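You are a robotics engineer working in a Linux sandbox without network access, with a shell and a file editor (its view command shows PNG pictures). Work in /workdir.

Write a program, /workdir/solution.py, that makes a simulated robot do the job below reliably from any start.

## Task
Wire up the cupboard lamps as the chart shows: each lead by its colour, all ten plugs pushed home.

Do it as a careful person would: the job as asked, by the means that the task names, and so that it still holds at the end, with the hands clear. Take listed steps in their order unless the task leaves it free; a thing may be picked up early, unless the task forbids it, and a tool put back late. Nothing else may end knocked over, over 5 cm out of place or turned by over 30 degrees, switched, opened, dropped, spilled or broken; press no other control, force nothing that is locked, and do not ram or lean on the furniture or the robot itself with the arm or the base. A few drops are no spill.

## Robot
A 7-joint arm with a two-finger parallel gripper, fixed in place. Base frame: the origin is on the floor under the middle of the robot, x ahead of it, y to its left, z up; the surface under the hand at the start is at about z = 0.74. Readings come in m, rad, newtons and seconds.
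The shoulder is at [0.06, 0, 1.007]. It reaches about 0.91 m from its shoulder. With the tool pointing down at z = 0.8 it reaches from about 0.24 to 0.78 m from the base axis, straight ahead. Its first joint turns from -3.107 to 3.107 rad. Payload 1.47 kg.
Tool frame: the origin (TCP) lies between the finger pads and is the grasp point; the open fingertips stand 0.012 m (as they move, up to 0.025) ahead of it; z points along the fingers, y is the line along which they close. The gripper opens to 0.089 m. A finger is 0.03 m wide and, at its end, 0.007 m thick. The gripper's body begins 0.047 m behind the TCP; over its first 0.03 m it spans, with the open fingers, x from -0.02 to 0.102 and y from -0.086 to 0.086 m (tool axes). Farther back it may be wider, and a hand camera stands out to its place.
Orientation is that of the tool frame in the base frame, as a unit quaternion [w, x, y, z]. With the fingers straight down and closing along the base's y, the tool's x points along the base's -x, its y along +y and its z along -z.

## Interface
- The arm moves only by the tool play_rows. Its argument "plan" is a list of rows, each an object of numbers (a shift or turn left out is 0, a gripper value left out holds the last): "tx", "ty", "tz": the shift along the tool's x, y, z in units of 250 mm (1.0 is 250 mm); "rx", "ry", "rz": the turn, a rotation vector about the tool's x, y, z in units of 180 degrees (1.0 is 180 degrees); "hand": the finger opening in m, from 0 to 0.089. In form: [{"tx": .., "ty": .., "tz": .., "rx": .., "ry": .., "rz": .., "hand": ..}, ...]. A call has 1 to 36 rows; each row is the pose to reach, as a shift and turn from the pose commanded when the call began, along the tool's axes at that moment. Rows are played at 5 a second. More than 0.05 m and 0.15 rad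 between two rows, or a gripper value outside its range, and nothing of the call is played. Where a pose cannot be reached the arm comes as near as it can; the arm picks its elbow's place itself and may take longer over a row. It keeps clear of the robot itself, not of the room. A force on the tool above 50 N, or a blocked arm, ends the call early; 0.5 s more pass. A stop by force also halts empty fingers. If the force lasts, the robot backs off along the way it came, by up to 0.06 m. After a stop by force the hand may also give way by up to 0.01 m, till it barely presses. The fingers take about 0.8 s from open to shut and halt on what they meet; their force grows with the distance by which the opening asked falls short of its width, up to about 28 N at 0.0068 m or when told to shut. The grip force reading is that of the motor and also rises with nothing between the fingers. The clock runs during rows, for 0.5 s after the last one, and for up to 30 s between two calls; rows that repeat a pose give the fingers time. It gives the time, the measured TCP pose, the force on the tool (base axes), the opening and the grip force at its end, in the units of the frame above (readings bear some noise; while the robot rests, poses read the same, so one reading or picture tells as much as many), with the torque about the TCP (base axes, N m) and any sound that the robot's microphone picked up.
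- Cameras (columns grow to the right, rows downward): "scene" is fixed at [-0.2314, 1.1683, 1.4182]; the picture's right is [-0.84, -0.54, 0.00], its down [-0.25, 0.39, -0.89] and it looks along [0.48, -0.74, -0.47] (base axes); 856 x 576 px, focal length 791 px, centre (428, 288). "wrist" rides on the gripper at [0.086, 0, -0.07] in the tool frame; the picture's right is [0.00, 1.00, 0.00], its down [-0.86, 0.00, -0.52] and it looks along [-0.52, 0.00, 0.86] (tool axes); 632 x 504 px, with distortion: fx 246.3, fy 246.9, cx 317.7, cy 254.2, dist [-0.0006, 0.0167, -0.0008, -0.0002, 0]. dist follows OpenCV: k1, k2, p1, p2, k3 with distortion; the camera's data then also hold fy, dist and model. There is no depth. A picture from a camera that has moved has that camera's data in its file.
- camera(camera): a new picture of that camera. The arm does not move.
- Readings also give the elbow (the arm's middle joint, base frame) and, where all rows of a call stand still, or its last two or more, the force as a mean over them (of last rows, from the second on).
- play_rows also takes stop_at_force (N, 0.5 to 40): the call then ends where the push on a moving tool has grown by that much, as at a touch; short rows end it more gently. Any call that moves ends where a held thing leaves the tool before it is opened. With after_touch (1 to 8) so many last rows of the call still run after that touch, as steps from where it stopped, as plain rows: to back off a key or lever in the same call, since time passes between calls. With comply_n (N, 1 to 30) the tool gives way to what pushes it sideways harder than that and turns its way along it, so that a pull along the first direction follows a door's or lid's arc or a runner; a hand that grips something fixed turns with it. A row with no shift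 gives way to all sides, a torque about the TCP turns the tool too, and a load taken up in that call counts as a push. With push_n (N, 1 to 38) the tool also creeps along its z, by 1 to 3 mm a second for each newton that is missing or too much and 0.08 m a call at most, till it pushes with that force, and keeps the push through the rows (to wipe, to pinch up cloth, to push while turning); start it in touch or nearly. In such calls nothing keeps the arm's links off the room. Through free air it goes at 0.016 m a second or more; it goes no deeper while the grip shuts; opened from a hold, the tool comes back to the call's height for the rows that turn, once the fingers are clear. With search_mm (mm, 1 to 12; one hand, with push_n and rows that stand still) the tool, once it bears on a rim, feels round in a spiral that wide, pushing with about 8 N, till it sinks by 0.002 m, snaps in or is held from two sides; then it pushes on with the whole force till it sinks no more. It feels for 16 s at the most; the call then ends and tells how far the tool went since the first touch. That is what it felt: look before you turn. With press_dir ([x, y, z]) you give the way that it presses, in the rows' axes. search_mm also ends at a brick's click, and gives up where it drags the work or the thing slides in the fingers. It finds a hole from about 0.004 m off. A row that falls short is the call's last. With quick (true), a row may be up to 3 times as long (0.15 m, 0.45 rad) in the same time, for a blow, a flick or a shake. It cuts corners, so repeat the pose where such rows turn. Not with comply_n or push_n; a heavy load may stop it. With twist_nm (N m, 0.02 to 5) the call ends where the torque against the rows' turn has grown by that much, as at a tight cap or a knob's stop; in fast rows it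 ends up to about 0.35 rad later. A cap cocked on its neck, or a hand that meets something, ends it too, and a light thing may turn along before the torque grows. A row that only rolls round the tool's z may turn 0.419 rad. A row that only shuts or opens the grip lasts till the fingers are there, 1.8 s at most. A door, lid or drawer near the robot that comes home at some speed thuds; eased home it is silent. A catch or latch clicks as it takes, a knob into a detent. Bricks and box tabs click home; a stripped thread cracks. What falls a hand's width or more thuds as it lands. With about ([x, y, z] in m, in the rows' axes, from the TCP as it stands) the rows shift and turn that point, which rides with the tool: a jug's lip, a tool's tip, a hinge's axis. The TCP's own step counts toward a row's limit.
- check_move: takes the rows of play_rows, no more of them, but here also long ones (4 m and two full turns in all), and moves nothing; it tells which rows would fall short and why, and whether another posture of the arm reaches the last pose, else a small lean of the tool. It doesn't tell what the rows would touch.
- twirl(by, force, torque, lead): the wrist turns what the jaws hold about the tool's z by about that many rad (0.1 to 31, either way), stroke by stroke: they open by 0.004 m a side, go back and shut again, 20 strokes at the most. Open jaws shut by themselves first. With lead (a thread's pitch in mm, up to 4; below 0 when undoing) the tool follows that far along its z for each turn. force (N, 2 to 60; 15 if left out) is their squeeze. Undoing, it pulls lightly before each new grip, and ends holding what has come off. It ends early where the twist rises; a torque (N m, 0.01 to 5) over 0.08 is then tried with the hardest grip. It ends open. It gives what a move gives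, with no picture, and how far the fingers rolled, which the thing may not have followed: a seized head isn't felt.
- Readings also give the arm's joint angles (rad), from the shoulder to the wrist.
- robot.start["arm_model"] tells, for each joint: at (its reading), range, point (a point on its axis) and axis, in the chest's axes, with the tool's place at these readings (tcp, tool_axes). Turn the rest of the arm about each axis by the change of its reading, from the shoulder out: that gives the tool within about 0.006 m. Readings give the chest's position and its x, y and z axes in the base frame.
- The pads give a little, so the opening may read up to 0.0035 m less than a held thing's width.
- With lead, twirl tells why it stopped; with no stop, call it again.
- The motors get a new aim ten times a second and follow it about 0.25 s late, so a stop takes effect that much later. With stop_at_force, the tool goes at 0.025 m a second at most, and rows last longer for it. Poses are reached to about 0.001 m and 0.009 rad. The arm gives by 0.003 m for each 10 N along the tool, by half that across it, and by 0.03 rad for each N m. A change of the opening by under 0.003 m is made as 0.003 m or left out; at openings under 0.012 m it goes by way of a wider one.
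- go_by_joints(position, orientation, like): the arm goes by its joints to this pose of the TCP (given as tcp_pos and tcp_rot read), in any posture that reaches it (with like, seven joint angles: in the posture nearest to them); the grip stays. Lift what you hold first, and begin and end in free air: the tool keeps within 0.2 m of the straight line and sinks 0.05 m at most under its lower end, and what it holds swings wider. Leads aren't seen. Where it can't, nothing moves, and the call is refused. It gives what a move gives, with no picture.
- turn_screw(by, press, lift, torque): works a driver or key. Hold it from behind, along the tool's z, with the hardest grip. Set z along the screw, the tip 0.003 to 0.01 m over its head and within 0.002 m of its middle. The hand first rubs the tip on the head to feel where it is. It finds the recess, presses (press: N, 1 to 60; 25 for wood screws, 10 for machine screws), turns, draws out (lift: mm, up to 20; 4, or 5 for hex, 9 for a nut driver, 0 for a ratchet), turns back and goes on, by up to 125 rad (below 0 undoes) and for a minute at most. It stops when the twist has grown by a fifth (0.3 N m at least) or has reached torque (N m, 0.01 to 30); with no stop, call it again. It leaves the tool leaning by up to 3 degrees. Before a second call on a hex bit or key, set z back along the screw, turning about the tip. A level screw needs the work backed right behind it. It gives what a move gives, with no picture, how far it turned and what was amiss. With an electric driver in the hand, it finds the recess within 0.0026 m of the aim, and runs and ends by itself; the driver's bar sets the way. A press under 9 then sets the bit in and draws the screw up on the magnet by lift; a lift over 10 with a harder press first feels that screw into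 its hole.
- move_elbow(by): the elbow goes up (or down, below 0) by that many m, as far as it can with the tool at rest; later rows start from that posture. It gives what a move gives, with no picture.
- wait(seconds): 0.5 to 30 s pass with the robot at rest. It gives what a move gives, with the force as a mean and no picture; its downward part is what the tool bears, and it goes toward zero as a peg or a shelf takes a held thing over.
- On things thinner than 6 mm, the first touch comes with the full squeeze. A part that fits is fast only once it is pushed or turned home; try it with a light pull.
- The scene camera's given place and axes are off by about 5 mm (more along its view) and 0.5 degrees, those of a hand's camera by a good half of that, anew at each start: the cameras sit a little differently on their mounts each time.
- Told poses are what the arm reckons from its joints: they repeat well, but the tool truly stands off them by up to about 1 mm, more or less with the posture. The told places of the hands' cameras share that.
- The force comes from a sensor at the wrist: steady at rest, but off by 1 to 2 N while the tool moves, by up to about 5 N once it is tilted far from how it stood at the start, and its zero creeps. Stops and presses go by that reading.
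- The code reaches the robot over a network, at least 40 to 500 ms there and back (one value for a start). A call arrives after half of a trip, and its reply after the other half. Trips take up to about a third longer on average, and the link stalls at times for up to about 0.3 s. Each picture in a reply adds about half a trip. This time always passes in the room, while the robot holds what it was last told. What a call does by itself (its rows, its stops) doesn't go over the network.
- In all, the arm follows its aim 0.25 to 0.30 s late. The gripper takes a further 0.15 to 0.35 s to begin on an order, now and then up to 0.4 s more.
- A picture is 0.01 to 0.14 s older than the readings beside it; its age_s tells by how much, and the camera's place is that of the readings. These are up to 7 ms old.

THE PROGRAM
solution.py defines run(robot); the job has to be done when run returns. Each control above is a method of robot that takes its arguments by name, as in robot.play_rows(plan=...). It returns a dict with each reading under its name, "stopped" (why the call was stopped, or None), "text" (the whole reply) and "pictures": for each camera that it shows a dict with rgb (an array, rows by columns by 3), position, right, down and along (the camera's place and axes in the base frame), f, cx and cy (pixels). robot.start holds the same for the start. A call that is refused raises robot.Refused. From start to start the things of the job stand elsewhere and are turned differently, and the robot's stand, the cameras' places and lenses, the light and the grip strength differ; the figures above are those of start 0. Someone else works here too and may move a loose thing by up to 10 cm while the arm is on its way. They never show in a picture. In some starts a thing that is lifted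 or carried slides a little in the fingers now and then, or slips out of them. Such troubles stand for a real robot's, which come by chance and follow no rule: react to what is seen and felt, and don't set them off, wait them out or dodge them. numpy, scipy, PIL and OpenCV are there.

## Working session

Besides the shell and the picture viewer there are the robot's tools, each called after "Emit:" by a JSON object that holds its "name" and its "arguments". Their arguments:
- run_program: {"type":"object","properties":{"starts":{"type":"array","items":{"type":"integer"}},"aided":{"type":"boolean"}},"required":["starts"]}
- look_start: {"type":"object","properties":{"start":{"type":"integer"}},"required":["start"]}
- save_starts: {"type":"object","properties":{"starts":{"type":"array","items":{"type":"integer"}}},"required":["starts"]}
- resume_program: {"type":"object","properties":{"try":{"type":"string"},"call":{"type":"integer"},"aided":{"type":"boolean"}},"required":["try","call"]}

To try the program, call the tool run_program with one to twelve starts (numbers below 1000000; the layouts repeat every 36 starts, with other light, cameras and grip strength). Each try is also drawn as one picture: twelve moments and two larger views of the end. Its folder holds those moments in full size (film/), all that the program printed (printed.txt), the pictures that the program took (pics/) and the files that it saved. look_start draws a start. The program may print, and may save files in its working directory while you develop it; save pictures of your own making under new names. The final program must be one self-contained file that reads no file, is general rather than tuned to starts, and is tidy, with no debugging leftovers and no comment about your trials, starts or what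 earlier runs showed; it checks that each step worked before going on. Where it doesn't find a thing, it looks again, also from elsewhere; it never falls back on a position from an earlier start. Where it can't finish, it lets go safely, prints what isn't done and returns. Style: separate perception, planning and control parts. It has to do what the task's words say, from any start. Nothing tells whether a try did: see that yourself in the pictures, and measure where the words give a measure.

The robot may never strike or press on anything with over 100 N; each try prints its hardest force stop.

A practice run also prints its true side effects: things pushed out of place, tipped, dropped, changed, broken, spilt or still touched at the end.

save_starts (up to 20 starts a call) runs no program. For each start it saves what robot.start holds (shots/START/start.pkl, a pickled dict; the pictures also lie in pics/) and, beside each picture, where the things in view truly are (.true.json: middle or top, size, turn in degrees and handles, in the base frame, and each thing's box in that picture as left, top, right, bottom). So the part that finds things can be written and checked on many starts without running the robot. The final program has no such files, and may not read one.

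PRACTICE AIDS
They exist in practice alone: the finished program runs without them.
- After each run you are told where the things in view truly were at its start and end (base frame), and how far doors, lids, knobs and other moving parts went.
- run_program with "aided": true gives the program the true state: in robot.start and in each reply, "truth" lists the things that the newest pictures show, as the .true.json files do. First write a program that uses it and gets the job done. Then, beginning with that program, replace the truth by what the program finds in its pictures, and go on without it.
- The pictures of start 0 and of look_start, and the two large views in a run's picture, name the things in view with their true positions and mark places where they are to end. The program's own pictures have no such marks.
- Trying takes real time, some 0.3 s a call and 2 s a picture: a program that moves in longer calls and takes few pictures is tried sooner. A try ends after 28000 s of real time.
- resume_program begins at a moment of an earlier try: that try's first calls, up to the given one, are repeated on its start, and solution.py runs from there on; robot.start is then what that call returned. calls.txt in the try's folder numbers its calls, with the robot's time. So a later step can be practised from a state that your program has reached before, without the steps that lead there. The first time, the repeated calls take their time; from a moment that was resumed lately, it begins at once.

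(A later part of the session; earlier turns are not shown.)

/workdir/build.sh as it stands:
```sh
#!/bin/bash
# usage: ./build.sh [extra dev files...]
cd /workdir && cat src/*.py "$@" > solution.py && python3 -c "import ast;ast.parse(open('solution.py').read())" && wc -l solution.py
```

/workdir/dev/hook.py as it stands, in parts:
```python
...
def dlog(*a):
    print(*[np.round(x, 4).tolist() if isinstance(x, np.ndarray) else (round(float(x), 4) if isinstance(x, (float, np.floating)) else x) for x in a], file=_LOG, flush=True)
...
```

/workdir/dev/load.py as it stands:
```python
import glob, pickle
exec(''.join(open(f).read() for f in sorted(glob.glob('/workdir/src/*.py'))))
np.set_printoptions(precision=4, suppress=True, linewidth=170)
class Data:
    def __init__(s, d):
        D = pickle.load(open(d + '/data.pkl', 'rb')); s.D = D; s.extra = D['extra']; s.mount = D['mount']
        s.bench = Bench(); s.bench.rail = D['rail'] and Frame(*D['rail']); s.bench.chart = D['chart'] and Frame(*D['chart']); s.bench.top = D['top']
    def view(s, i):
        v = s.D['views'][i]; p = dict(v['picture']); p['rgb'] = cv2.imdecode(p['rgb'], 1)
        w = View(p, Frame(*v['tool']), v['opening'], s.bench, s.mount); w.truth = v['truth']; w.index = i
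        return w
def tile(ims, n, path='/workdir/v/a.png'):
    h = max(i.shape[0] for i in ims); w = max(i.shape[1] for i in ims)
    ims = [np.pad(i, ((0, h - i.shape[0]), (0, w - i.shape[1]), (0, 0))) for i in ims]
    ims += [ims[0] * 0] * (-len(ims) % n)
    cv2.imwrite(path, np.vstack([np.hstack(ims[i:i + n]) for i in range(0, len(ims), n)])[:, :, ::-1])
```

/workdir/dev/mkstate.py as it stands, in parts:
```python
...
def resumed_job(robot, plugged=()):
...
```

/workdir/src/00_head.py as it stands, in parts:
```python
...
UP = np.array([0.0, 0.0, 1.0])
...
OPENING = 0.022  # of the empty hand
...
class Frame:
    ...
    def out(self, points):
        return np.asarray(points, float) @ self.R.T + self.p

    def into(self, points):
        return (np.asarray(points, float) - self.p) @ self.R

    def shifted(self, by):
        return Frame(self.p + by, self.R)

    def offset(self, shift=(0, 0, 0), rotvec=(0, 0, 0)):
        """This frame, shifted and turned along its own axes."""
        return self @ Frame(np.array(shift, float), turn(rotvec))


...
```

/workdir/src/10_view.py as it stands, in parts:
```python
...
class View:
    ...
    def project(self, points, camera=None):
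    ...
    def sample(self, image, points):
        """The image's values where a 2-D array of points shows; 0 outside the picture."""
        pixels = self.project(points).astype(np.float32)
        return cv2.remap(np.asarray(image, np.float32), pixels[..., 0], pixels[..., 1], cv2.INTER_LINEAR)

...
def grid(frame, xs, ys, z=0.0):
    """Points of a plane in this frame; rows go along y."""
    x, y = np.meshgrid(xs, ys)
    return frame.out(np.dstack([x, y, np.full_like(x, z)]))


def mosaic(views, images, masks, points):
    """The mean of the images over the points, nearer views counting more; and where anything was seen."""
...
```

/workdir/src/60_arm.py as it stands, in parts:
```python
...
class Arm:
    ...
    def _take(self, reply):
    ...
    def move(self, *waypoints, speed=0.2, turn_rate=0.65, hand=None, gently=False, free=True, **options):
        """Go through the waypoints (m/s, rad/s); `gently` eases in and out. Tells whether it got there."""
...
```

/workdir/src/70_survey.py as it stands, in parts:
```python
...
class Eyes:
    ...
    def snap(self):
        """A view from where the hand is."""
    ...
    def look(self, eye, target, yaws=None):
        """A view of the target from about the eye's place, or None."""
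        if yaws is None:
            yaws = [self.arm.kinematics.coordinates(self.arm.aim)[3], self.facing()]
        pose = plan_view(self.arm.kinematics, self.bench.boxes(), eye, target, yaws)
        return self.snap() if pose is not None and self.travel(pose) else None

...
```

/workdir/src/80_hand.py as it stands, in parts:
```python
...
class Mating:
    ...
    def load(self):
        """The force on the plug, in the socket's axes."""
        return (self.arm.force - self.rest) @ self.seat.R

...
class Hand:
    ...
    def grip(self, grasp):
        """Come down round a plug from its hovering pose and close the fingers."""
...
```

Emit:
{"name": "run_program", "arguments": {"starts": [5,32,24], "aided": true}}

```text
start 5: the program ran to its end; ended at 87 s after 59 calls; force stops 0; side effects: pel blue lead b is still touched; picture: runs/017_start5/film.png
truly, at the start (base frame, m): black lead middle [0.579, 0.491, 0.743]; black plug middle [0.57, 0.593, 0.746], turned -84.0 degrees; black plug middle [0.588, 0.39, 0.746], turned -84.0 degrees; grey lead middle [0.475, 0.368, 0.743]; grey plug middle [0.507, 0.464, 0.746], turned -109.0 degrees; grey plug middle [0.442, 0.271, 0.746], turned -111.0 degrees; red lead middle [0.53, 0.153, 0.743]; red plug middle [0.528, 0.265, 0.746], turned -95.0 degrees; red plug middle [0.531, 0.041, 0.746], turned -90.0 degrees; yellow lead middle [0.505, 0.156, 0.743]; yellow plug middle [0.505, 0.343, 0.746], turned -174.0 degrees; yellow plug middle [0.506, -0.031, 0.746], turned -160.0 degrees; blue lead middle [0.795, 0.208, 0.743]; blue plug middle [0.757, 0.477, 0.746], turned -119.0 degrees; blue plug middle [0.836, -0.058, 0.746], turned -67.0 degrees
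truly, at the end (base frame, m): black lead middle [0.579, 0.491, 0.743]; black plug middle [0.57, 0.593, 0.746], turned -84.0 degrees; black plug middle [0.588, 0.39, 0.746], turned -84.0 degrees; grey lead middle [0.475, 0.368, 0.743]; grey plug middle [0.507, 0.464, 0.746], turned -109.0 degrees; grey plug middle [0.442, 0.271, 0.746], turned -111.0 degrees; red lead middle [0.53, 0.153, 0.743]; red plug middle [0.528, 0.265, 0.746], turned -95.0 degrees; red plug middle [0.531, 0.041, 0.746], turned -90.0 degrees; yellow lead middle [0.505, 0.156, 0.743]; yellow plug middle [0.505, 0.343, 0.746], turned -174.0 degrees; yellow plug middle [0.506, -0.031, 0.746], turned -160.0 degrees; blue lead middle [0.795, 0.208, 0.743]; blue plug middle [0.757, 0.477, 0.746], turned -107.0 degrees; blue plug middle [0.836, -0.058, 0.747], turned 179.0 degrees; wiring chart middle [0.941, 0.239, 0.873], turned -100.0 degrees

start 32: the program ran to its end; ended at 82 s after 57 calls; force stops 0; side effects: pel blue lead a is still touched; picture: runs/017_start32/film.png
truly, at the start (base frame, m): black lead middle [0.407, 0.352, 0.743]; black plug middle [0.407, 0.454, 0.746], turned -89.0 degrees; black plug middle [0.406, 0.251, 0.746], turned -89.0 degrees; grey lead middle [0.365, 0.516, 0.743]; grey plug middle [0.415, 0.605, 0.746], turned -120.0 degrees; grey plug middle [0.315, 0.428, 0.746], turned -122.0 degrees; red lead middle [0.442, -0.012, 0.743]; red plug middle [0.441, 0.1, 0.746], turned -95.0 degrees; red plug middle [0.442, -0.124, 0.746], turned -91.0 degrees; yellow lead middle [0.377, 0.027, 0.743]; yellow plug middle [0.361, 0.214, 0.746], turned -170.0 degrees; yellow plug middle [0.392, -0.159, 0.746], turned -155.0 degrees;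 blue lead middle [0.67, 0.177, 0.744]; blue plug middle [0.62, 0.443, 0.746], turned 65.0 degrees; blue plug middle [0.716, -0.089, 0.746], turned 124.0 degrees; wiring chart middle [0.777, 0.303, 0.873], turned -99.0 degrees
truly, at the end (base frame, m): black lead middle [0.407, 0.352, 0.743]; black plug middle [0.407, 0.454, 0.746], turned -89.0 degrees; black plug middle [0.406, 0.251, 0.746], turned -89.0 degrees; grey lead middle [0.365, 0.516, 0.743]; grey plug middle [0.415, 0.605, 0.746], turned -120.0 degrees; grey plug middle [0.315, 0.428, 0.746], turned -122.0 degrees; red lead middle [0.442, -0.012, 0.743]; red plug middle [0.441, 0.1, 0.746], turned -95.0 degrees; red plug middle [0.442, -0.124, 0.746], turned -91.0 degrees; yellow lead middle [0.377, 0.027, 0.743]; yellow plug middle [0.361, 0.214, 0.746], turned -170.0 degrees; yellow plug middle [0.392, -0.159, 0.746], turned -155.0 degrees; blue lead middle [0.67, 0.177, 0.744]; blue plug middle [0.621, 0.443, 0.747], turned -98.0 degrees; blue plug middle [0.716, -0.089, 0.746], turned 120.0 degrees; wiring chart middle [0.777, 0.303, 0.873], turned -99.0 degrees

start 24: the program ran to its end; ended at 71 s after 51 calls; force stops 0; side effects: pel blue lead b is still touched; picture: runs/017_start24/film.png
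truly, at the start (base frame, m): black lead middle [0.428, 0.48, 0.743]; black plug middle [0.42, 0.582, 0.746], turned -84.0 degrees; black plug middle [0.437, 0.379, 0.746], turned -84.0 degrees; grey lead middle [0.33, 0.431, 0.743]; grey plug middle [0.354, 0.53, 0.746], turned -104.0 degrees; grey plug middle [0.307, 0.332, 0.746], turned -106.0 degrees; red lead middle [0.391, 0.211, 0.743]; red plug middle [0.384, 0.322, 0.746], turned -170.0 degrees; red plug middle [0.396, 0.099, 0.746], turned 176.0 degrees; yellow lead middle [0.411, 0.072, 0.743]; yellow plug middle [0.409, 0.258, 0.746], turned -170.0 degrees; yellow plug middle [0.405, -0.115, 0.746], turned -175.0 degrees; blue lead middle [0.626, 0.202, 0.743]; blue plug middle [0.684, 0.462, 0.747], turned -122.0 degrees; blue plug middle [0.596, -0.067, 0.746], turned 73.0 degrees; wiring chart middle [0.763, 0.212, 0.873], turned -85.0 degrees
truly, at the end (base frame, m): black lead middle [0.428, 0.48, 0.743]; black plug middle [0.42, 0.582, 0.746], turned -84.0 degrees; black plug middle [0.437, 0.379, 0.746], turned -84.0 degrees; grey lead middle [0.33, 0.431, 0.743]; grey plug middle [0.354, 0.53, 0.746], turned -104.0 degrees; grey plug middle [0.307, 0.332, 0.746], turned -106.0 degrees; red lead middle [0.391, 0.211, 0.743]; red plug middle [0.384, 0.322, 0.746], turned -170.0 degrees; red plug middle [0.396, 0.099, 0.746], turned 176.0 degrees; yellow lead middle [0.411, 0.072, 0.743]; yellow plug middle [0.409, 0.258, 0.746], turned -170.0 degrees; yellow plug middle [0.405, -0.115, 0.746], turned -175.0 degrees; blue lead middle [0.626, 0.202, 0.743]; blue plug middle [0.684, 0.462, 0.747], turned -122.0 degrees; blue plug middle [0.596, -0.068, 0.747], turned 46.0 degrees; wiring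 chart middle [0.763, 0.212, 0.873], turned -85.0 degrees
```

```bash
cd /workdir; grep -h "^chart\|^held\|approach" runs/017_*/log.txt | cut -c1-250; python3 - <<'E'
exec(open('/workdir/dev/load.py').read())
ims=[]
for s in (5,32,24):
    d=Data(f'/workdir/runs/017_start{s}'); b=d.bench; n=len(d.D['views'])
    corner=b.chart.out([0.19,0,0])
    for i in (n-4,n-3):
        v=d.view(i); px=v.project(corner); print(i, b.chart.into(v.camera.p))
        M=np.array([[3,0,250-3*px[0]],[0,3,200-3*px[1]]]); im=cv2.warpAffine(v.rgb,M,(500,400),flags=cv2.INTER_CUBIC)
        ims.append((255*(im/255.)**0.6).astype(np.uint8))
    (l,f),(r,bk)=b.top
    vs=[d.view(i) for i in range(n-8,n-4)]
    pts=grid(b.chart,np.arange(-0.4,0.45,0.0017),np.arange(0.2,-0.2,-0.0017),0.002)
    im,_=mosaic(vs,[v.rgb for v in vs],[v.open_sight for v in vs],pts); ims.append(im.astype(np.uint8))
tile(ims,3)
E
```

```text
chart F([0.6676, 0.204, 0.74] ypr[-85.0, 0.0, 0.0]) [array([ 0.26342795, -0.09623897,  0.00633043]), array([-0.25423716,  0.04201056,  0.00643022])]
> approach blue F([0.597, -0.0674, 0.7463] ypr[-97.0, -0.0, -0.0]) m0.94 -> G(F([0.5982, -0.0544, 0.7689] ypr[-97.0, -18.0, -180.0]) c1.0)
held [0.0059, 0.0, 0.0255] [3.1015, -0.0, 0.5005]
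chart F([0.6839, 0.3248, 0.74] ypr[-100.0, 0.0, 0.0]) [array([-0.10610023, -0.08189883,  0.00646187])]
> approach blue F([0.6206, 0.443, 0.7465] ypr[100.0, 0.0, -0.0]) m0.94 -> G(F([0.6218, 0.4366, 0.7666] ypr[100.0, 0.0, 180.0]) c0.0)
held [0.0061, 0.0, 0.019] [3.1416, 0.0, 0.0]
chart F([0.8479, 0.2594, 0.74] ypr[-100.0, 0.0, 0.0]) [array([-0.19789233, -0.1270056 ,  0.00643719]), array([0.31410654, 0.04358181, 0.00693566])]
> approach blue F([0.8362, -0.0575, 0.7469] ypr[-92.0, 0.0, 1.0]) m0.87 -> G(F([0.8311, -0.0522, 0.77] ypr[-92.0, 0.0, -166.0]) c2.4)
held [0.0063, 0.0, 0.0243] [3.1416, 0.0, 0.0]
17 [ 0.3198 -0.1782  0.2151]
18 [ 0.2262 -0.2232  0.2146]
16 [-0.1735 -0.0835  0.2943]
17 [ 0.2488 -0.2114  0.2103]
15 [ 0.0801 -0.0409  0.3024]
16 [ 0.3008 -0.0623  0.3028]
```

View /workdir/v/a.png

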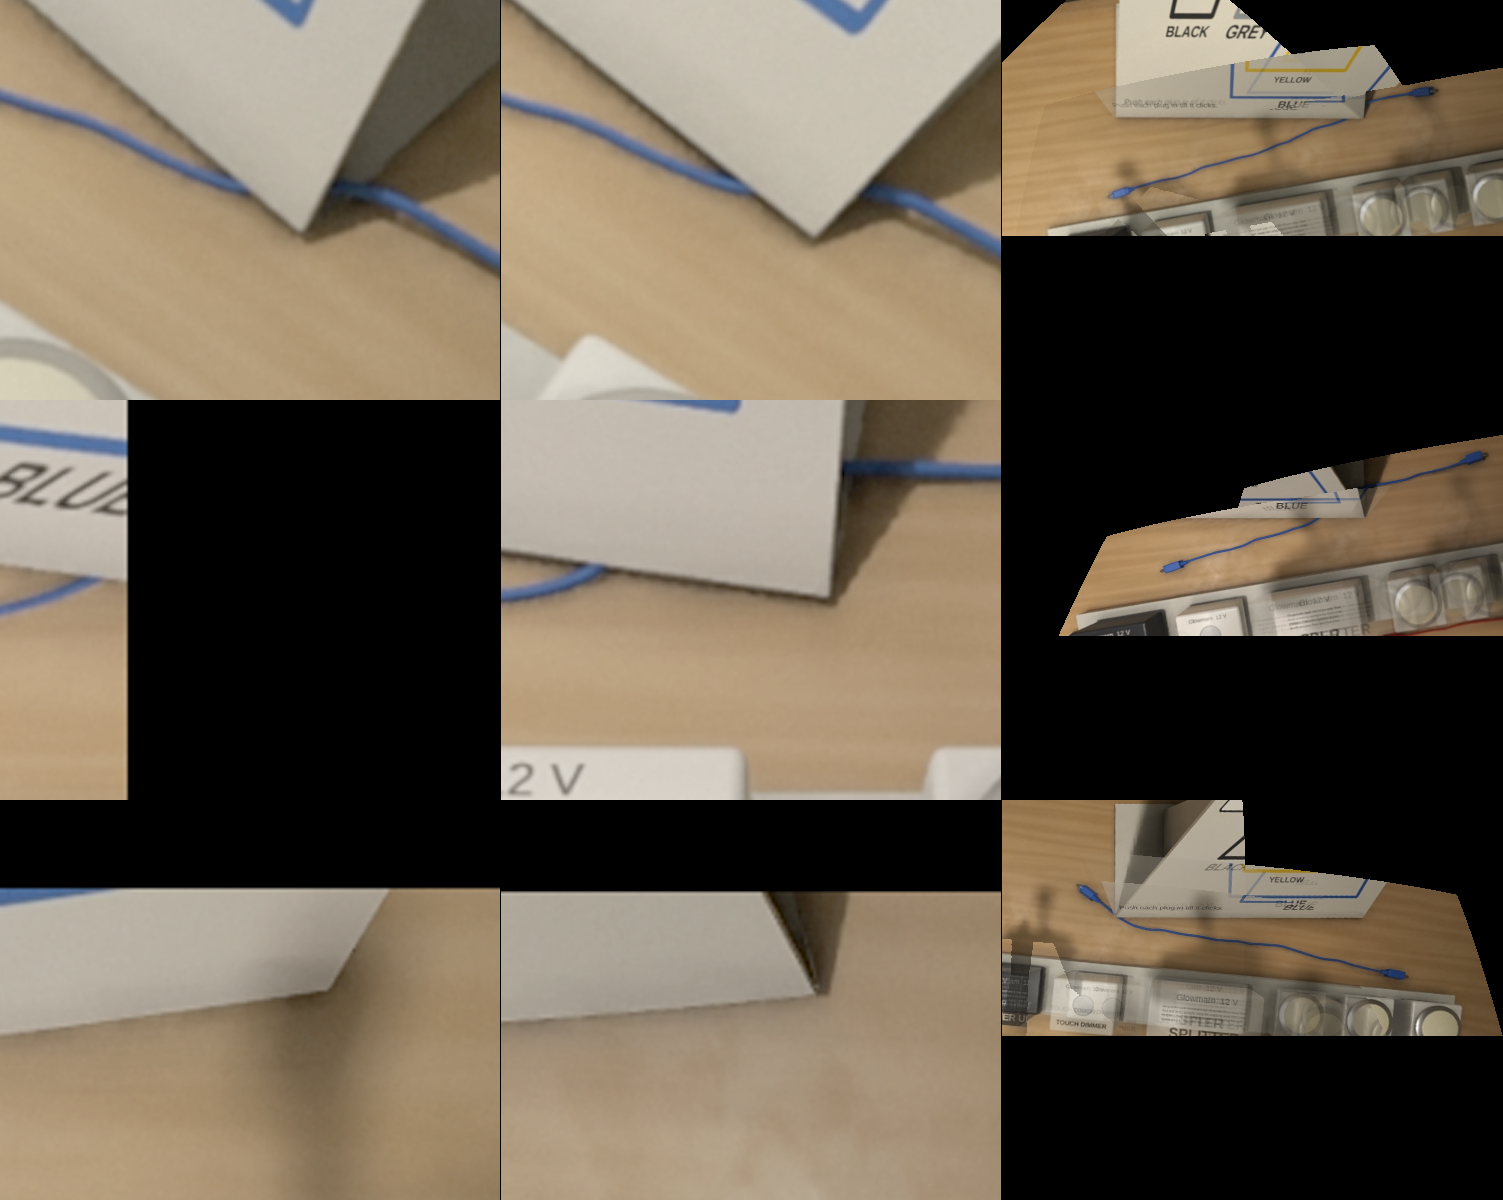

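```bash
cd /workdir; python3 dev/mkstate.py 017_start5; cat > dev/x4.py <<'E'
def report(job, tag):
    arm, b = job.arm, job.bench
    arm._take(arm.robot.wait(seconds=0.5))
    v = job.eyes.snap(); tr = arm.robot.truth or []
    tr = tr['things'] if isinstance(tr, dict) else tr
    s = [(t['name'][:4], np.round(b.chart.into(t['centre']) * 1000).astype(int).tolist()[:2], t.get('yaw') if 'chart' in t['name'] else '') for t in tr if 'chart' in t['name'] or t['name'] == 'blue plug']
    dlog('*', tag, 'tcp', np.round(1000 * b.chart.into(arm.pose.p)), 'F', np.round(arm.force @ b.chart.R, 1), s)
def run(robot):
    job = resumed_job(robot); arm, hand, b = job.arm, job.hand, job.bench
    C = b.chart
    report(job, 'start')
    arm.move(arm.aim.shifted(UP * 0.004), speed=0.02, free=False); report(job, 'up')
    for d in [(0, -0.02), (0, -0.02), (0.005, -0.02), (0.01, -0.005), (0.01, -0.005), (0.01, -0.005), (0.01, -0.005), (0.01, -0.005)]:
        arm.move(arm.aim.shifted(C.R @ [*d, 0]), speed=0.02, stop_at_force=8); report(job, d)
E
./build.sh dev/state.py dev/x4.py dev/hook.py
```

```text
1902 solution.py
```

Emit:
{"name": "resume_program", "arguments": {"try": "017_start5", "call": 59, "aided": true}}

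```text
start 5: the program ran to its end; ended at 113 s after 29 calls; force stops 0; side effects: pel blue lead b is still touched; picture: runs/018_start5/film.png
truly, at the start (base frame, m): black lead middle [0.579, 0.491, 0.743]; black plug middle [0.57, 0.593, 0.746], turned -84.0 degrees; black plug middle [0.588, 0.39, 0.746], turned -84.0 degrees; grey lead middle [0.475, 0.368, 0.743]; grey plug middle [0.507, 0.464, 0.746], turned -109.0 degrees; grey plug middle [0.442, 0.271, 0.746], turned -111.0 degrees; red lead middle [0.53, 0.153, 0.743]; red plug middle [0.528, 0.265, 0.746], turned -95.0 degrees; red plug middle [0.531, 0.041, 0.746], turned -90.0 degrees; yellow lead middle [0.505, 0.156, 0.743]; yellow plug middle [0.505, 0.343, 0.746], turned -174.0 degrees; yellow plug middle [0.506, -0.031, 0.746], turned -160.0 degrees; blue lead middle [0.795, 0.208, 0.743]; blue plug middle [0.757, 0.477, 0.746], turned -119.0 degrees; blue plug middle [0.836, -0.058, 0.746], turned -67.0 degrees
truly, at the end (base frame, m): black lead middle [0.579, 0.491, 0.743]; black plug middle [0.57, 0.593, 0.746], turned -84.0 degrees; black plug middle [0.588, 0.39, 0.746], turned -84.0 degrees; grey lead middle [0.475, 0.368, 0.743]; grey plug middle [0.507, 0.464, 0.746], turned -109.0 degrees; grey plug middle [0.442, 0.271, 0.746], turned -111.0 degrees; red lead middle [0.53, 0.153, 0.743]; red plug middle [0.528, 0.265, 0.746], turned -95.0 degrees; red plug middle [0.531, 0.041, 0.746], turned -90.0 degrees; yellow lead middle [0.505, 0.156, 0.743]; yellow plug middle [0.505, 0.343, 0.746], turned -174.0 degrees; yellow plug middle [0.506, -0.031, 0.746], turned -160.0 degrees; blue lead middle [0.785, 0.201, 0.743]; blue plug middle [0.758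, 0.471, 0.746], turned 93.0 degrees; blue plug middle [0.771, -0.06, 0.751], turned 179.0 degrees; wiring chart middle [0.935, 0.23, 0.873], turned -100.0 degrees
```

```bash
cd /workdir; grep "^\*" runs/018_start5/log.txt; cat > dev/sh.py <<'E'
exec(open('/workdir/dev/load.py').read())
import sys
d=Data('/workdir/runs/'+sys.argv[1]); b=d.bench; ims=[]
idx=eval(sys.argv[2]) if len(sys.argv)>2 else range(len(d.D['views']))
for i in idx:
    v=d.view(i)
    pts=grid(b.chart,np.arange(0.05,0.35,0.0008),np.arange(0.1,-0.12,-0.0008),0.003)
    im=v.sample(v.rgb,pts); im=(255*(im/255.)**0.7).astype(np.uint8).copy()
    cv2.circle(im,(200,125),3,(255,0,0),-1); cv2.putText(im,str(i),(5,20),0,0.7,(255,255,0),2); ims.append(im)
tile(ims,4)
E
python3 dev/sh.py 018_start5
```

```text
* start tcp [310.0, 38.0, 30.0] F [-0.1, 0.6, 1.3] [('blue', [-198, -127], ''), ('blue', [315, 43], ''), ('wiri', [4, 95], -100.0)]
* up tcp [310.0, 38.0, 34.0] F [0.1, 0.1, -0.1] [('blue', [-198, -127], ''), ('blue', [315, 43], ''), ('wiri', [4, 95], -100.0)]
* (0, -0.02) tcp [310.0, 17.0, 34.0] F [0.1, 0.3, -0.1] [('blue', [-198, -127], ''), ('blue', [315, 23], ''), ('wiri', [4, 95], -100.0)]
* (0, -0.02) tcp [310.0, -2.0, 34.0] F [0.1, 0.0, -0.1] [('blue', [-198, -127], ''), ('blue', [316, 4], ''), ('wiri', [4, 95], -100.0)]
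* (0.005, -0.02) tcp [315.0, -22.0, 34.0] F [-1.0, 0.5, -0.1] [('blue', [-198, -127], ''), ('blue', [320, -17], ''), ('wiri', [5, 95], -100.0)]
* (0.01, -0.005) tcp [323.0, -26.0, 35.0] F [-3.2, 4.3, -1.2] [('blue', [-194, -125], ''), ('blue', [328, -20], ''), ('wiri', [13, 92], -100.0)]
* (0.01, -0.005) tcp [323.0, -26.0, 34.0] F [0.3, 1.4, 0.7] [('blue', [-193, -125], ''), ('blue', [328, -20], ''), ('wiri', [14, 91], -100.0)]
* (0.01, -0.005) tcp [323.0, -26.0, 34.0] F [0.1, 0.1, 0.2] [('blue', [-193, -125], ''), ('blue', [328, -19], ''), ('wiri', [14, 91], -100.0)]
* (0.01, -0.005) tcp [323.0, -26.0, 34.0] F [-0.0, 0.6, 1.2] [('blue', [-193, -125], ''), ('blue', [328, -19], ''), ('wiri', [14, 91], -100.0)]
* (0.01, -0.005) tcp [323.0, -26.0, 34.0] F [0.1, 1.4, 0.5] [('blue', [-193, -125], ''), ('blue', [328, -20], ''), ('wiri', [14, 91], -100.0)]
```

View /workdir/v/a.png

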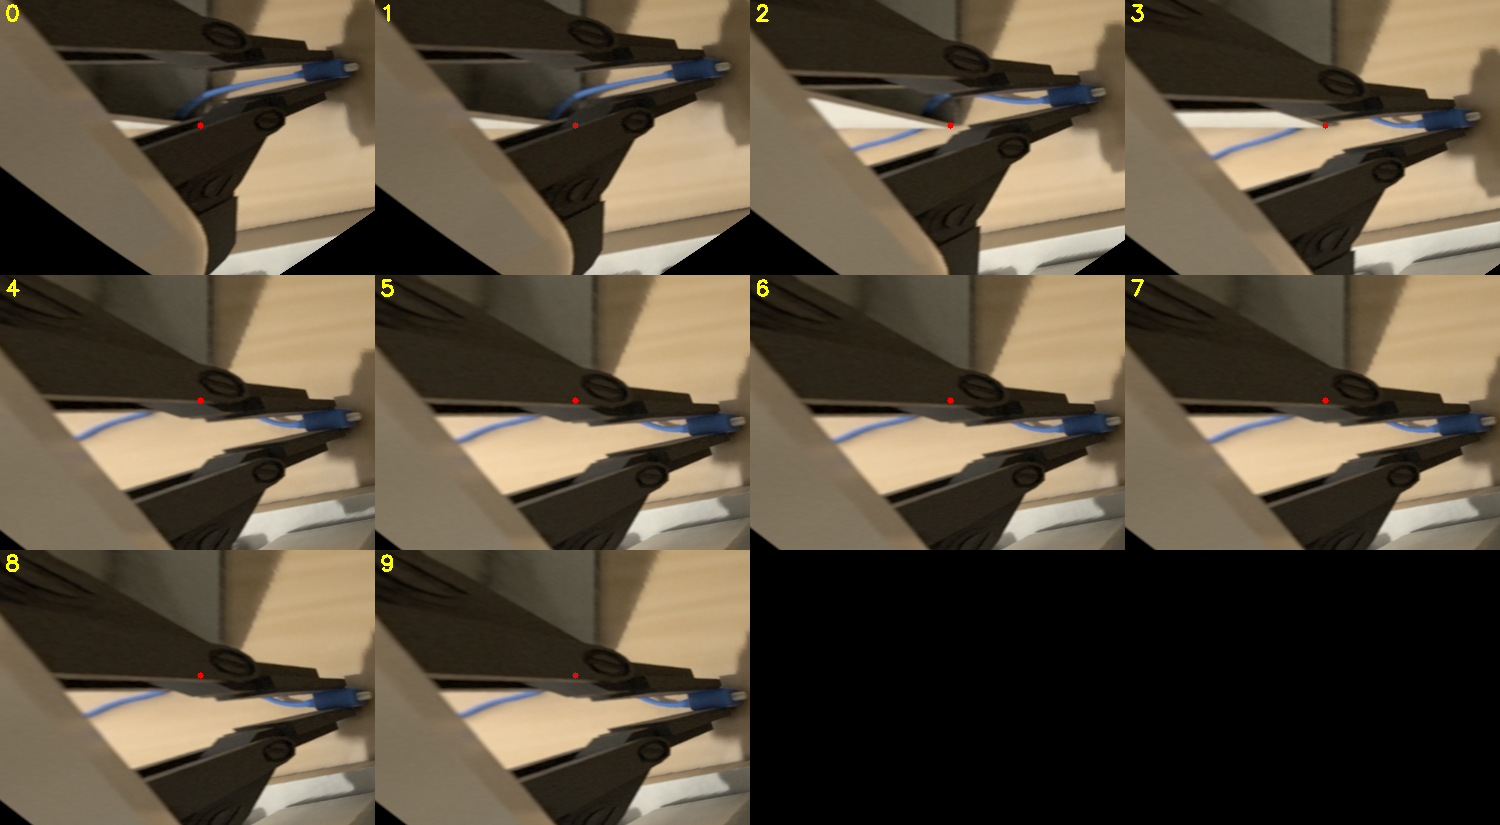

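```bash
cd /workdir; dev/lg.py 018_start5 12 22; ls runs/018_start5/film | tail -3
```

```text
  #12 play 7 {8} t 99.3 [.7714,-.0463,.7742] ypr [-92,-0,13.6] F [.7,.9,-.1] w .0135 q [-.1,.9,0,1.3,0,.7,1.5] 
  #13 wait 0  t 100.3 [.7715,-.0465,.7741] ypr [-92,-0,13.4] F [.7,.9,-.1] w .0135 q [-.1,.9,0,1.3,0,.7,1.5] 
  #14 view 4
* (.005,-.02) tcp [315,-22,34] F [-1,.5,-.1] [('blue',[-198,-127],''),('blue',[320,-17],''),('wiri',[5,95],-100.0)]
  #15 play 4 {8} t 101.9 [.7664,-.0537,.7747] ypr [-91.9,.1,13.6] F [4.9,2.4,-1.1] w .0135 q [-.1,.9,0,1.4,0,.7,1.5] 
  #16 wait 0  t 103.0 [.7664,-.0537,.7747] ypr [-92,-0,13.6] F [4.8,2.4,-1.2] w .0135 q [-.1,.9,0,1.4,0,.7,1.5] 
  #17 view 5
* (.01,-.005) tcp [323,-26,35] F [-3.2,4.3,-1.2] [('blue',[-194,-125],''),('blue',[328,-20],''),('wiri',[13,92],-100.0)]
  #18 play 4 {8} t 104.4 [.7663,-.0542,.7755] ypr [-92,-0,13.6] F [.7,0,1.4] w .0135 q [-.1,.9,0,1.4,0,.7,1.5] ["stopped in row 3: force (line)"]
  #19 wait 0  t 105.5 [.7663,-.054,.7744] ypr [-92,.1,13.5] F [1.3,-.5,.7] w .0135 q [-.1,.9,0,1.4,0,.7,1.5] 
  #20 view 6
* (.01,-.005) tcp [323,-26,34] F [.3,1.4,.7] [('blue',[-193,-125],''),('blue',[328,-20],''),('wiri',[14,91],-100.0)]
  #21 play 4 {8} t 106.9 [.7664,-.054,.7743] ypr [-92,.1,13.5] F [1,-.2,-.2] w .0135 q [-.1,.9,0,1.4,0,.7,1.5] ["stopped in row 3: force (line)"]
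  #22 wait 0  t 108.0 [.7664,-.054,.7743] ypr [-92,-0,13.6] F [.1,-.1,.2] w .0135 q [-.1,.9,0,1.4,0,.7,1.5] 
09_96s.png
10_102s.png
11_113s.png
```

View /workdir/runs/018_start5/film.png

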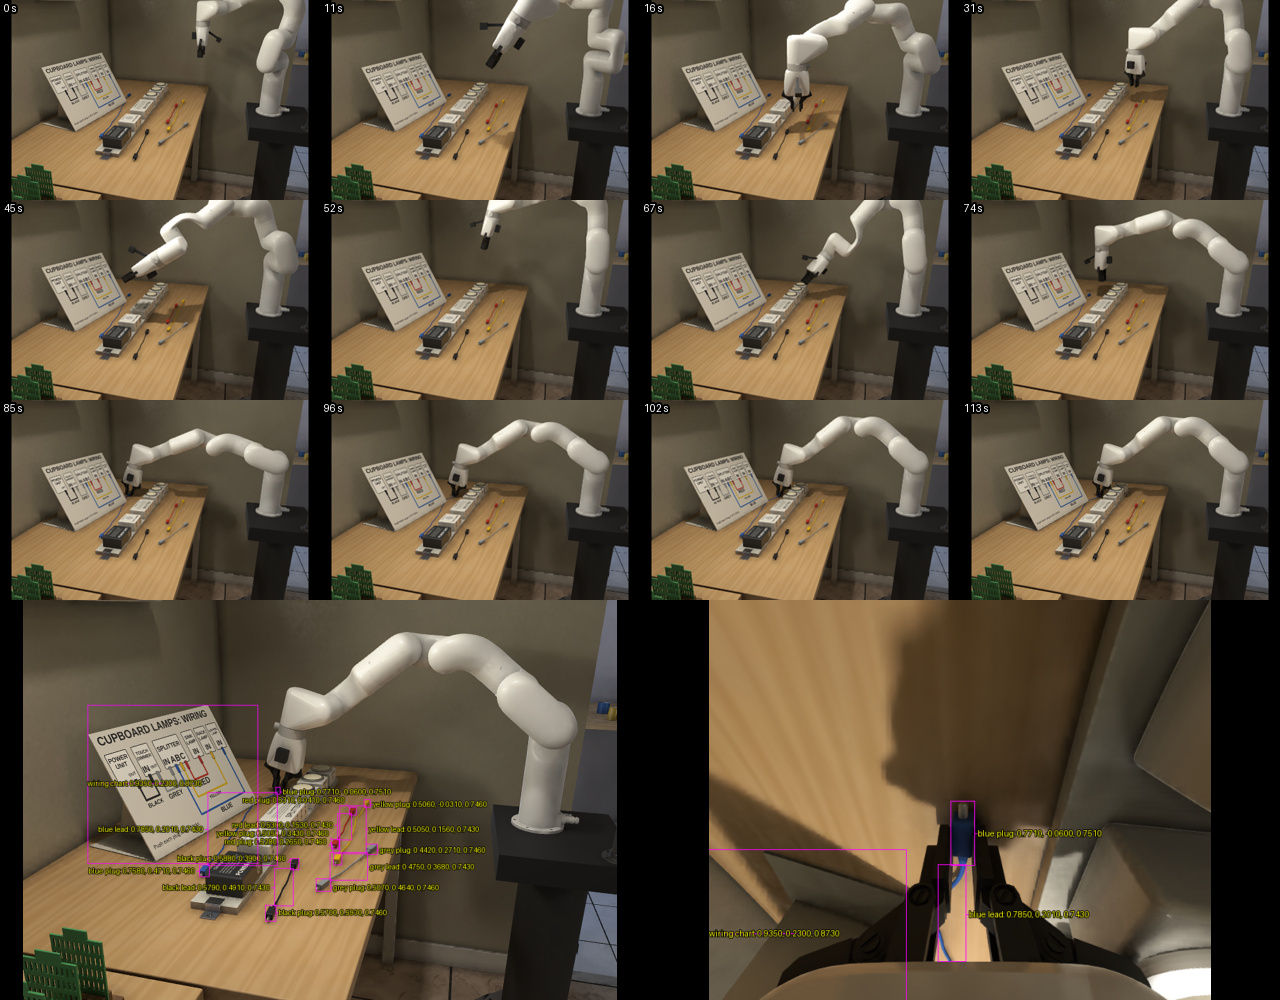

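```bash
cd /workdir; python3 - <<'E'
s=open('dev/x4.py').read()
s=s[:s.index('def run')]
open('dev/x4.py','w').write(s)
E
cat > dev/x5.py <<'E'
def run(robot):
    job = resumed_job(robot); arm, hand, b = job.arm, job.hand, job.bench
    C = b.chart
    def go(x, y, z=0, speed=0.02):
        arm.move(arm.aim.shifted(C.R @ [x, y, z]), speed=speed, free=False)
    go(0, 0, 0.004); go(0, -0.03); report(job, 'start')
    for k in range(6):
        go(0.003, 0, speed=0.002); report(job, 'pull'); 
        if k >= 2: arm.robot.wait(seconds=20); report(job, 'waited')
    for k in range(4):
        for _ in range(3):
            go(-0.008, 0.035, speed=0.05); go(0.009, -0.035, speed=0.05)
        report(job, 'wiggled')
    for k in range(4):
        for _ in range(3):
            go(-0.006, 0, 0.035, speed=0.05); go(0.007, 0, -0.035, speed=0.05)
        report(job, 'wiggled up')
E
./build.sh dev/state.py dev/x4.py dev/x5.py dev/hook.py
```

```text
1912 solution.py
```

Emit:
{"name": "resume_program", "arguments": {"try": "017_start5", "call": 59, "aided": true}}

```text
start 5: the program ran to its end; ended at 291 s after 98 calls; force stops 0; side effects: pel blue lead b is still touched; picture: runs/019_start5/film.png
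truly, at the start (base frame, m): black lead middle [0.579, 0.491, 0.743]; black plug middle [0.57, 0.593, 0.746], turned -84.0 degrees; black plug middle [0.588, 0.39, 0.746], turned -84.0 degrees; grey lead middle [0.475, 0.368, 0.743]; grey plug middle [0.507, 0.464, 0.746], turned -109.0 degrees; grey plug middle [0.442, 0.271, 0.746], turned -111.0 degrees; red lead middle [0.53, 0.153, 0.743]; red plug middle [0.528, 0.265, 0.746], turned -95.0 degrees; red plug middle [0.531, 0.041, 0.746], turned -90.0 degrees; yellow lead middle [0.505, 0.156, 0.743]; yellow plug middle [0.505, 0.343, 0.746], turned -174.0 degrees; yellow plug middle [0.506, -0.031, 0.746], turned -160.0 degrees; blue lead middle [0.795, 0.208, 0.743]; blue plug middle [0.757, 0.477, 0.746], turned -119.0 degrees; blue plug middle [0.836, -0.058, 0.746], turned -67.0 degrees
truly, at the end (base frame, m): black lead middle [0.579, 0.491, 0.743]; black plug middle [0.57, 0.593, 0.746], turned -84.0 degrees; black plug middle [0.588, 0.39, 0.746], turned -84.0 degrees; grey lead middle [0.475, 0.368, 0.743]; grey plug middle [0.507, 0.464, 0.746], turned -109.0 degrees; grey plug middle [0.442, 0.271, 0.746], turned -111.0 degrees; red lead middle [0.53, 0.153, 0.743]; red plug middle [0.528, 0.265, 0.746], turned -95.0 degrees; red plug middle [0.531, 0.041, 0.746], turned -90.0 degrees; yellow lead middle [0.505, 0.156, 0.743]; yellow plug middle [0.505, 0.343, 0.746], turned -174.0 degrees; yellow plug middle [0.506, -0.031, 0.746], turned -160.0 degrees; blue lead middle [0.778, 0.171, 0.743]; blue plug middle [0.76, 0.442, 0.746], turned 125.0 degrees; blue plug middle [0.8, -0.097, 0.749], turned 149.0 degrees; wiring chart middle [0.906, 0.15, 0.873], turned -97.0 degrees
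```

```bash
cd /workdir; grep "^\*" runs/019_start5/log.txt; python3 dev/sh.py 019_start5 "[0,2,6,10,12,14,16,18]"
```

```text
* start tcp [310.0, 8.0, 34.0] F [0.2, 0.3, -0.1] [('blue', [-198, -127], ''), ('blue', [316, 14], ''), ('wiri', [4, 95], -100.0)]
* pull tcp [313.0, 8.0, 34.0] F [0.3, 0.2, 0.0] [('blue', [-198, -127], ''), ('blue', [318, 14], ''), ('wiri', [4, 95], -100.0)]
* pull tcp [316.0, 8.0, 33.0] F [-0.0, 0.2, 0.0] [('blue', [-198, -127], ''), ('blue', [321, 14], ''), ('wiri', [4, 95], -100.0)]
* pull tcp [319.0, 8.0, 34.0] F [-1.2, 0.2, -0.1] [('blue', [-197, -127], ''), ('blue', [324, 14], ''), ('wiri', [8, 95], -100.0)]
* waited tcp [319.0, 8.0, 34.0] F [-1.0, 0.1, -0.2] [('blue', [-197, -127], ''), ('blue', [324, 14], ''), ('wiri', [8, 95], -100.0)]
* pull tcp [322.0, 8.0, 34.0] F [-0.9, 0.0, -0.1] [('blue', [-195, -127], ''), ('blue', [327, 14], ''), ('wiri', [16, 94], -99.0)]
* waited tcp [322.0, 8.0, 34.0] F [-0.5, 0.0, -0.1] [('blue', [-195, -127], ''), ('blue', [327, 14], ''), ('wiri', [16, 94], -99.0)]
* pull tcp [325.0, 8.0, 34.0] F [-0.9, 0.3, -0.4] [('blue', [-191, -125], ''), ('blue', [330, 14], ''), ('wiri', [25, 94], -98.0)]
* waited tcp [325.0, 8.0, 34.0] F [-0.7, 0.1, -0.3] [('blue', [-191, -125], ''), ('blue', [330, 14], ''), ('wiri', [25, 94], -98.0)]
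* pull tcp [328.0, 7.0, 34.0] F [-1.0, 0.1, -0.2] [('blue', [-187, -124], ''), ('blue', [334, 13], ''), ('wiri', [35, 94], -97.0)]
* waited tcp [328.0, 7.0, 34.0] F [-1.0, 0.1, -0.2] [('blue', [-187, -124], ''), ('blue', [334, 13], ''), ('wiri', [35, 94], -97.0)]
* wiggled tcp [331.0, 8.0, 34.0] F [-1.1, 0.0, -0.2] [('blue', [-183, -124], ''), ('blue', [336, 14], ''), ('wiri', [45, 92], -97.0)]
* wiggled tcp [334.0, 8.0, 34.0] F [-1.2, 0.2, 0.1] [('blue', [-180, -123], ''), ('blue', [339, 14], ''), ('wiri', [53, 91], -97.0)]
* wiggled tcp [337.0, 8.0, 34.0] F [-0.9, 0.3, -0.2] [('blue', [-177, -122], ''), ('blue', [342, 15], ''), ('wiri', [61, 89], -96.0)]
* wiggled tcp [340.0, 8.0, 34.0] F [-1.1, 0.2, -0.2] [('blue', [-175, -121], ''), ('blue', [345, 15], ''), ('wiri', [69, 87], -96.0)]
* wiggled up tcp [343.0, 8.0, 34.0] F [-0.6, 0.3, 1.2] [('blue', [-171, -121], ''), ('blue', [350, 15], ''), ('wiri', [82, 80], -97.0)]
* wiggled up tcp [346.0, 8.0, 35.0] F [-1.8, 0.6, 2.7] [('blue', [-170, -120], ''), ('blue', [352, 15], ''), ('wiri', [85, 79], -97.0)]
* wiggled up tcp [349.0, 7.0, 35.0] F [-1.4, 0.8, 2.7] [('blue', [-167, -119], ''), ('blue', [355, 15], ''), ('wiri', [90, 78], -97.0)]
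* wiggled up tcp [352.0, 8.0, 34.0] F [-1.9, -0.3, 2.5] [('blue', [-165, -118], ''), ('blue', [359, 15], ''), ('wiri', [98, 76], -97.0)]
```

View /workdir/v/a.png

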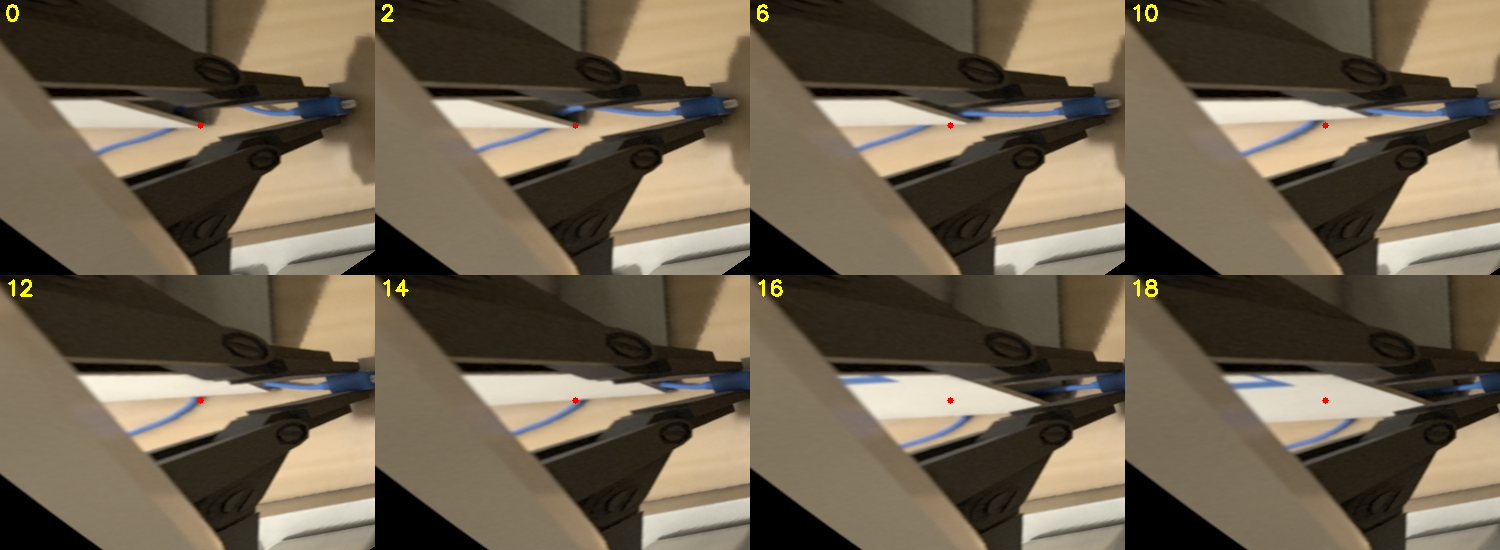

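```bash
cd /workdir; python3 dev/mkstate.py 017_start32; python3 - <<'E'
s=open('dev/x4.py').read()
s=s.replace("    v = job.eyes.snap(); tr = arm.robot.truth or []","    arm.robot.camera(camera='scene'); tr = arm.robot.truth or []")
open('dev/x4.py','w').write(s)
E
cat > dev/x5.py <<'E'
def run(robot):
    job = resumed_job(robot); arm, hand, b = job.arm, job.hand, job.bench
    C = b.chart
    def go(x, y, z=0, speed=0.02):
        arm.move(arm.aim.shifted(C.R @ [x, y, z]), speed=speed, free=False)
    go(0, 0, 0.004); report(job, 'start'); job.eyes.snap()
    for k in range(12):
        go(-0.004, 0, speed=0.004); report(job, 'pull')
        if k % 2: job.eyes.snap()
    arm.grip(OPENING); arm.move(arm.aim.offset((0, 0, -0.08)))
    job.eyes.look(C.out([0.22, -0.1, 0.16]), C.out([0.16, 0, 0]))
E
./build.sh dev/state.py dev/x4.py dev/x5.py dev/hook.py
```

```text
1906 solution.py
```

Emit:
{"name": "resume_program", "arguments": {"try": "017_start32", "call": 57, "aided": true}}

```text
start 32: the program ran to its end; ended at 139 s after 53 calls; force stops 0; side effects: none; picture: runs/020_start32/film.png
truly, at the start (base frame, m): black lead middle [0.407, 0.352, 0.743]; black plug middle [0.407, 0.454, 0.746], turned -89.0 degrees; black plug middle [0.406, 0.251, 0.746], turned -89.0 degrees; grey lead middle [0.365, 0.516, 0.743]; grey plug middle [0.415, 0.605, 0.746], turned -120.0 degrees; grey plug middle [0.315, 0.428, 0.746], turned -122.0 degrees; red lead middle [0.442, -0.012, 0.743]; red plug middle [0.441, 0.1, 0.746], turned -95.0 degrees; red plug middle [0.442, -0.124, 0.746], turned -91.0 degrees; yellow lead middle [0.377, 0.027, 0.743]; yellow plug middle [0.361, 0.214, 0.746], turned -170.0 degrees; yellow plug middle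 [0.392, -0.159, 0.746], turned -155.0 degrees; blue lead middle [0.67, 0.177, 0.744]; blue plug middle [0.62, 0.443, 0.746], turned 65.0 degrees; blue plug middle [0.716, -0.089, 0.746], turned 124.0 degrees; wiring chart middle [0.777, 0.303, 0.873], turned -99.0 degrees
truly, at the end (base frame, m): black lead middle [0.407, 0.352, 0.743]; black plug middle [0.407, 0.454, 0.746], turned -89.0 degrees; black plug middle [0.406, 0.251, 0.746], turned -89.0 degrees; grey lead middle [0.365, 0.516, 0.743]; grey plug middle [0.415, 0.605, 0.746], turned -120.0 degrees; grey plug middle [0.315, 0.428, 0.746], turned -122.0 degrees; red lead middle [0.442, -0.012, 0.743]; red plug middle [0.441, 0.1, 0.746], turned -95.0 degrees; red plug middle [0.442, -0.124, 0.746], turned -91.0 degrees; yellow lead middle [0.377, 0.027, 0.743]; yellow plug middle [0.361, 0.214, 0.746], turned -170.0 degrees; yellow plug middle [0.392, -0.159, 0.746], turned -155.0 degrees; blue lead middle [0.66, 0.21, 0.744]; blue plug middle [0.619, 0.474, 0.746], turned 19.0 degrees; blue plug middle [0.714, -0.052, 0.746], turned 116.0 degrees; wiring chart middle [0.776, 0.34, 0.873], turned -106.0 degrees
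```

```bash
cd /workdir; grep "^\*" runs/020_start32/log.txt; python3 dev/sh.py 020_start32
```

```text
* start tcp [-100.0, -80.0, 30.0] F [0.4, 0.4, 0.0] [('blue', [-106, -82], ''), ('blue', [403, 100], ''), ('wiri', [6, 95], -99.0)]
* pull tcp [-103.0, -80.0, 30.0] F [1.4, 0.2, 0.3] [('blue', [-109, -82], ''), ('blue', [398, 99], ''), ('wiri', [2, 95], -100.0)]
* pull tcp [-108.0, -79.0, 30.0] F [0.9, 0.1, 0.0] [('blue', [-113, -82], ''), ('blue', [393, 98], ''), ('wiri', [-3, 94], -101.0)]
* pull tcp [-111.0, -80.0, 30.0] F [1.3, 0.2, 0.3] [('blue', [-117, -81], ''), ('blue', [390, 97], ''), ('wiri', [-7, 92], -102.0)]
* pull tcp [-116.0, -80.0, 31.0] F [1.4, 0.4, 0.1] [('blue', [-121, -82], ''), ('blue', [385, 96], ''), ('wiri', [-11, 91], -103.0)]
* pull tcp [-119.0, -80.0, 30.0] F [1.0, 0.4, 0.2] [('blue', [-124, -82], ''), ('blue', [382, 96], ''), ('wiri', [-14, 91], -103.0)]
* pull tcp [-120.0, -81.0, 30.0] F [0.3, 0.2, 0.2] [('blue', [-126, -83], ''), ('blue', [380, 95], ''), ('wiri', [-17, 90], -104.0)]
* pull tcp [-123.0, -82.0, 31.0] F [0.7, 0.0, 0.4] [('blue', [-129, -84], ''), ('blue', [376, 95], ''), ('wiri', [-20, 90], -104.0)]
* pull tcp [-123.0, -82.0, 31.0] F [0.7, 0.3, 0.4] [('blue', [-129, -84], ''), ('blue', [376, 95], ''), ('wiri', [-20, 90], -104.0)]
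* pull tcp [-125.0, -84.0, 30.0] F [0.6, 0.5, 0.6] [('blue', [-132, -86], ''), ('blue', [373, 94], ''), ('wiri', [-23, 89], -105.0)]
* pull tcp [-126.0, -85.0, 30.0] F [0.4, -0.0, 0.6] [('blue', [-132, -87], ''), ('blue', [373, 94], ''), ('wiri', [-24, 89], -105.0)]
* pull tcp [-128.0, -86.0, 31.0] F [0.8, 0.4, 0.1] [('blue', [-133, -88], ''), ('blue', [371, 93], ''), ('wiri', [-26, 89], -106.0)]
* pull tcp [-131.0, -88.0, 30.0] F [1.3, 0.2, 0.1] [('blue', [-136, -90], ''), ('blue', [368, 92], ''), ('wiri', [-30, 88], -106.0)]
```

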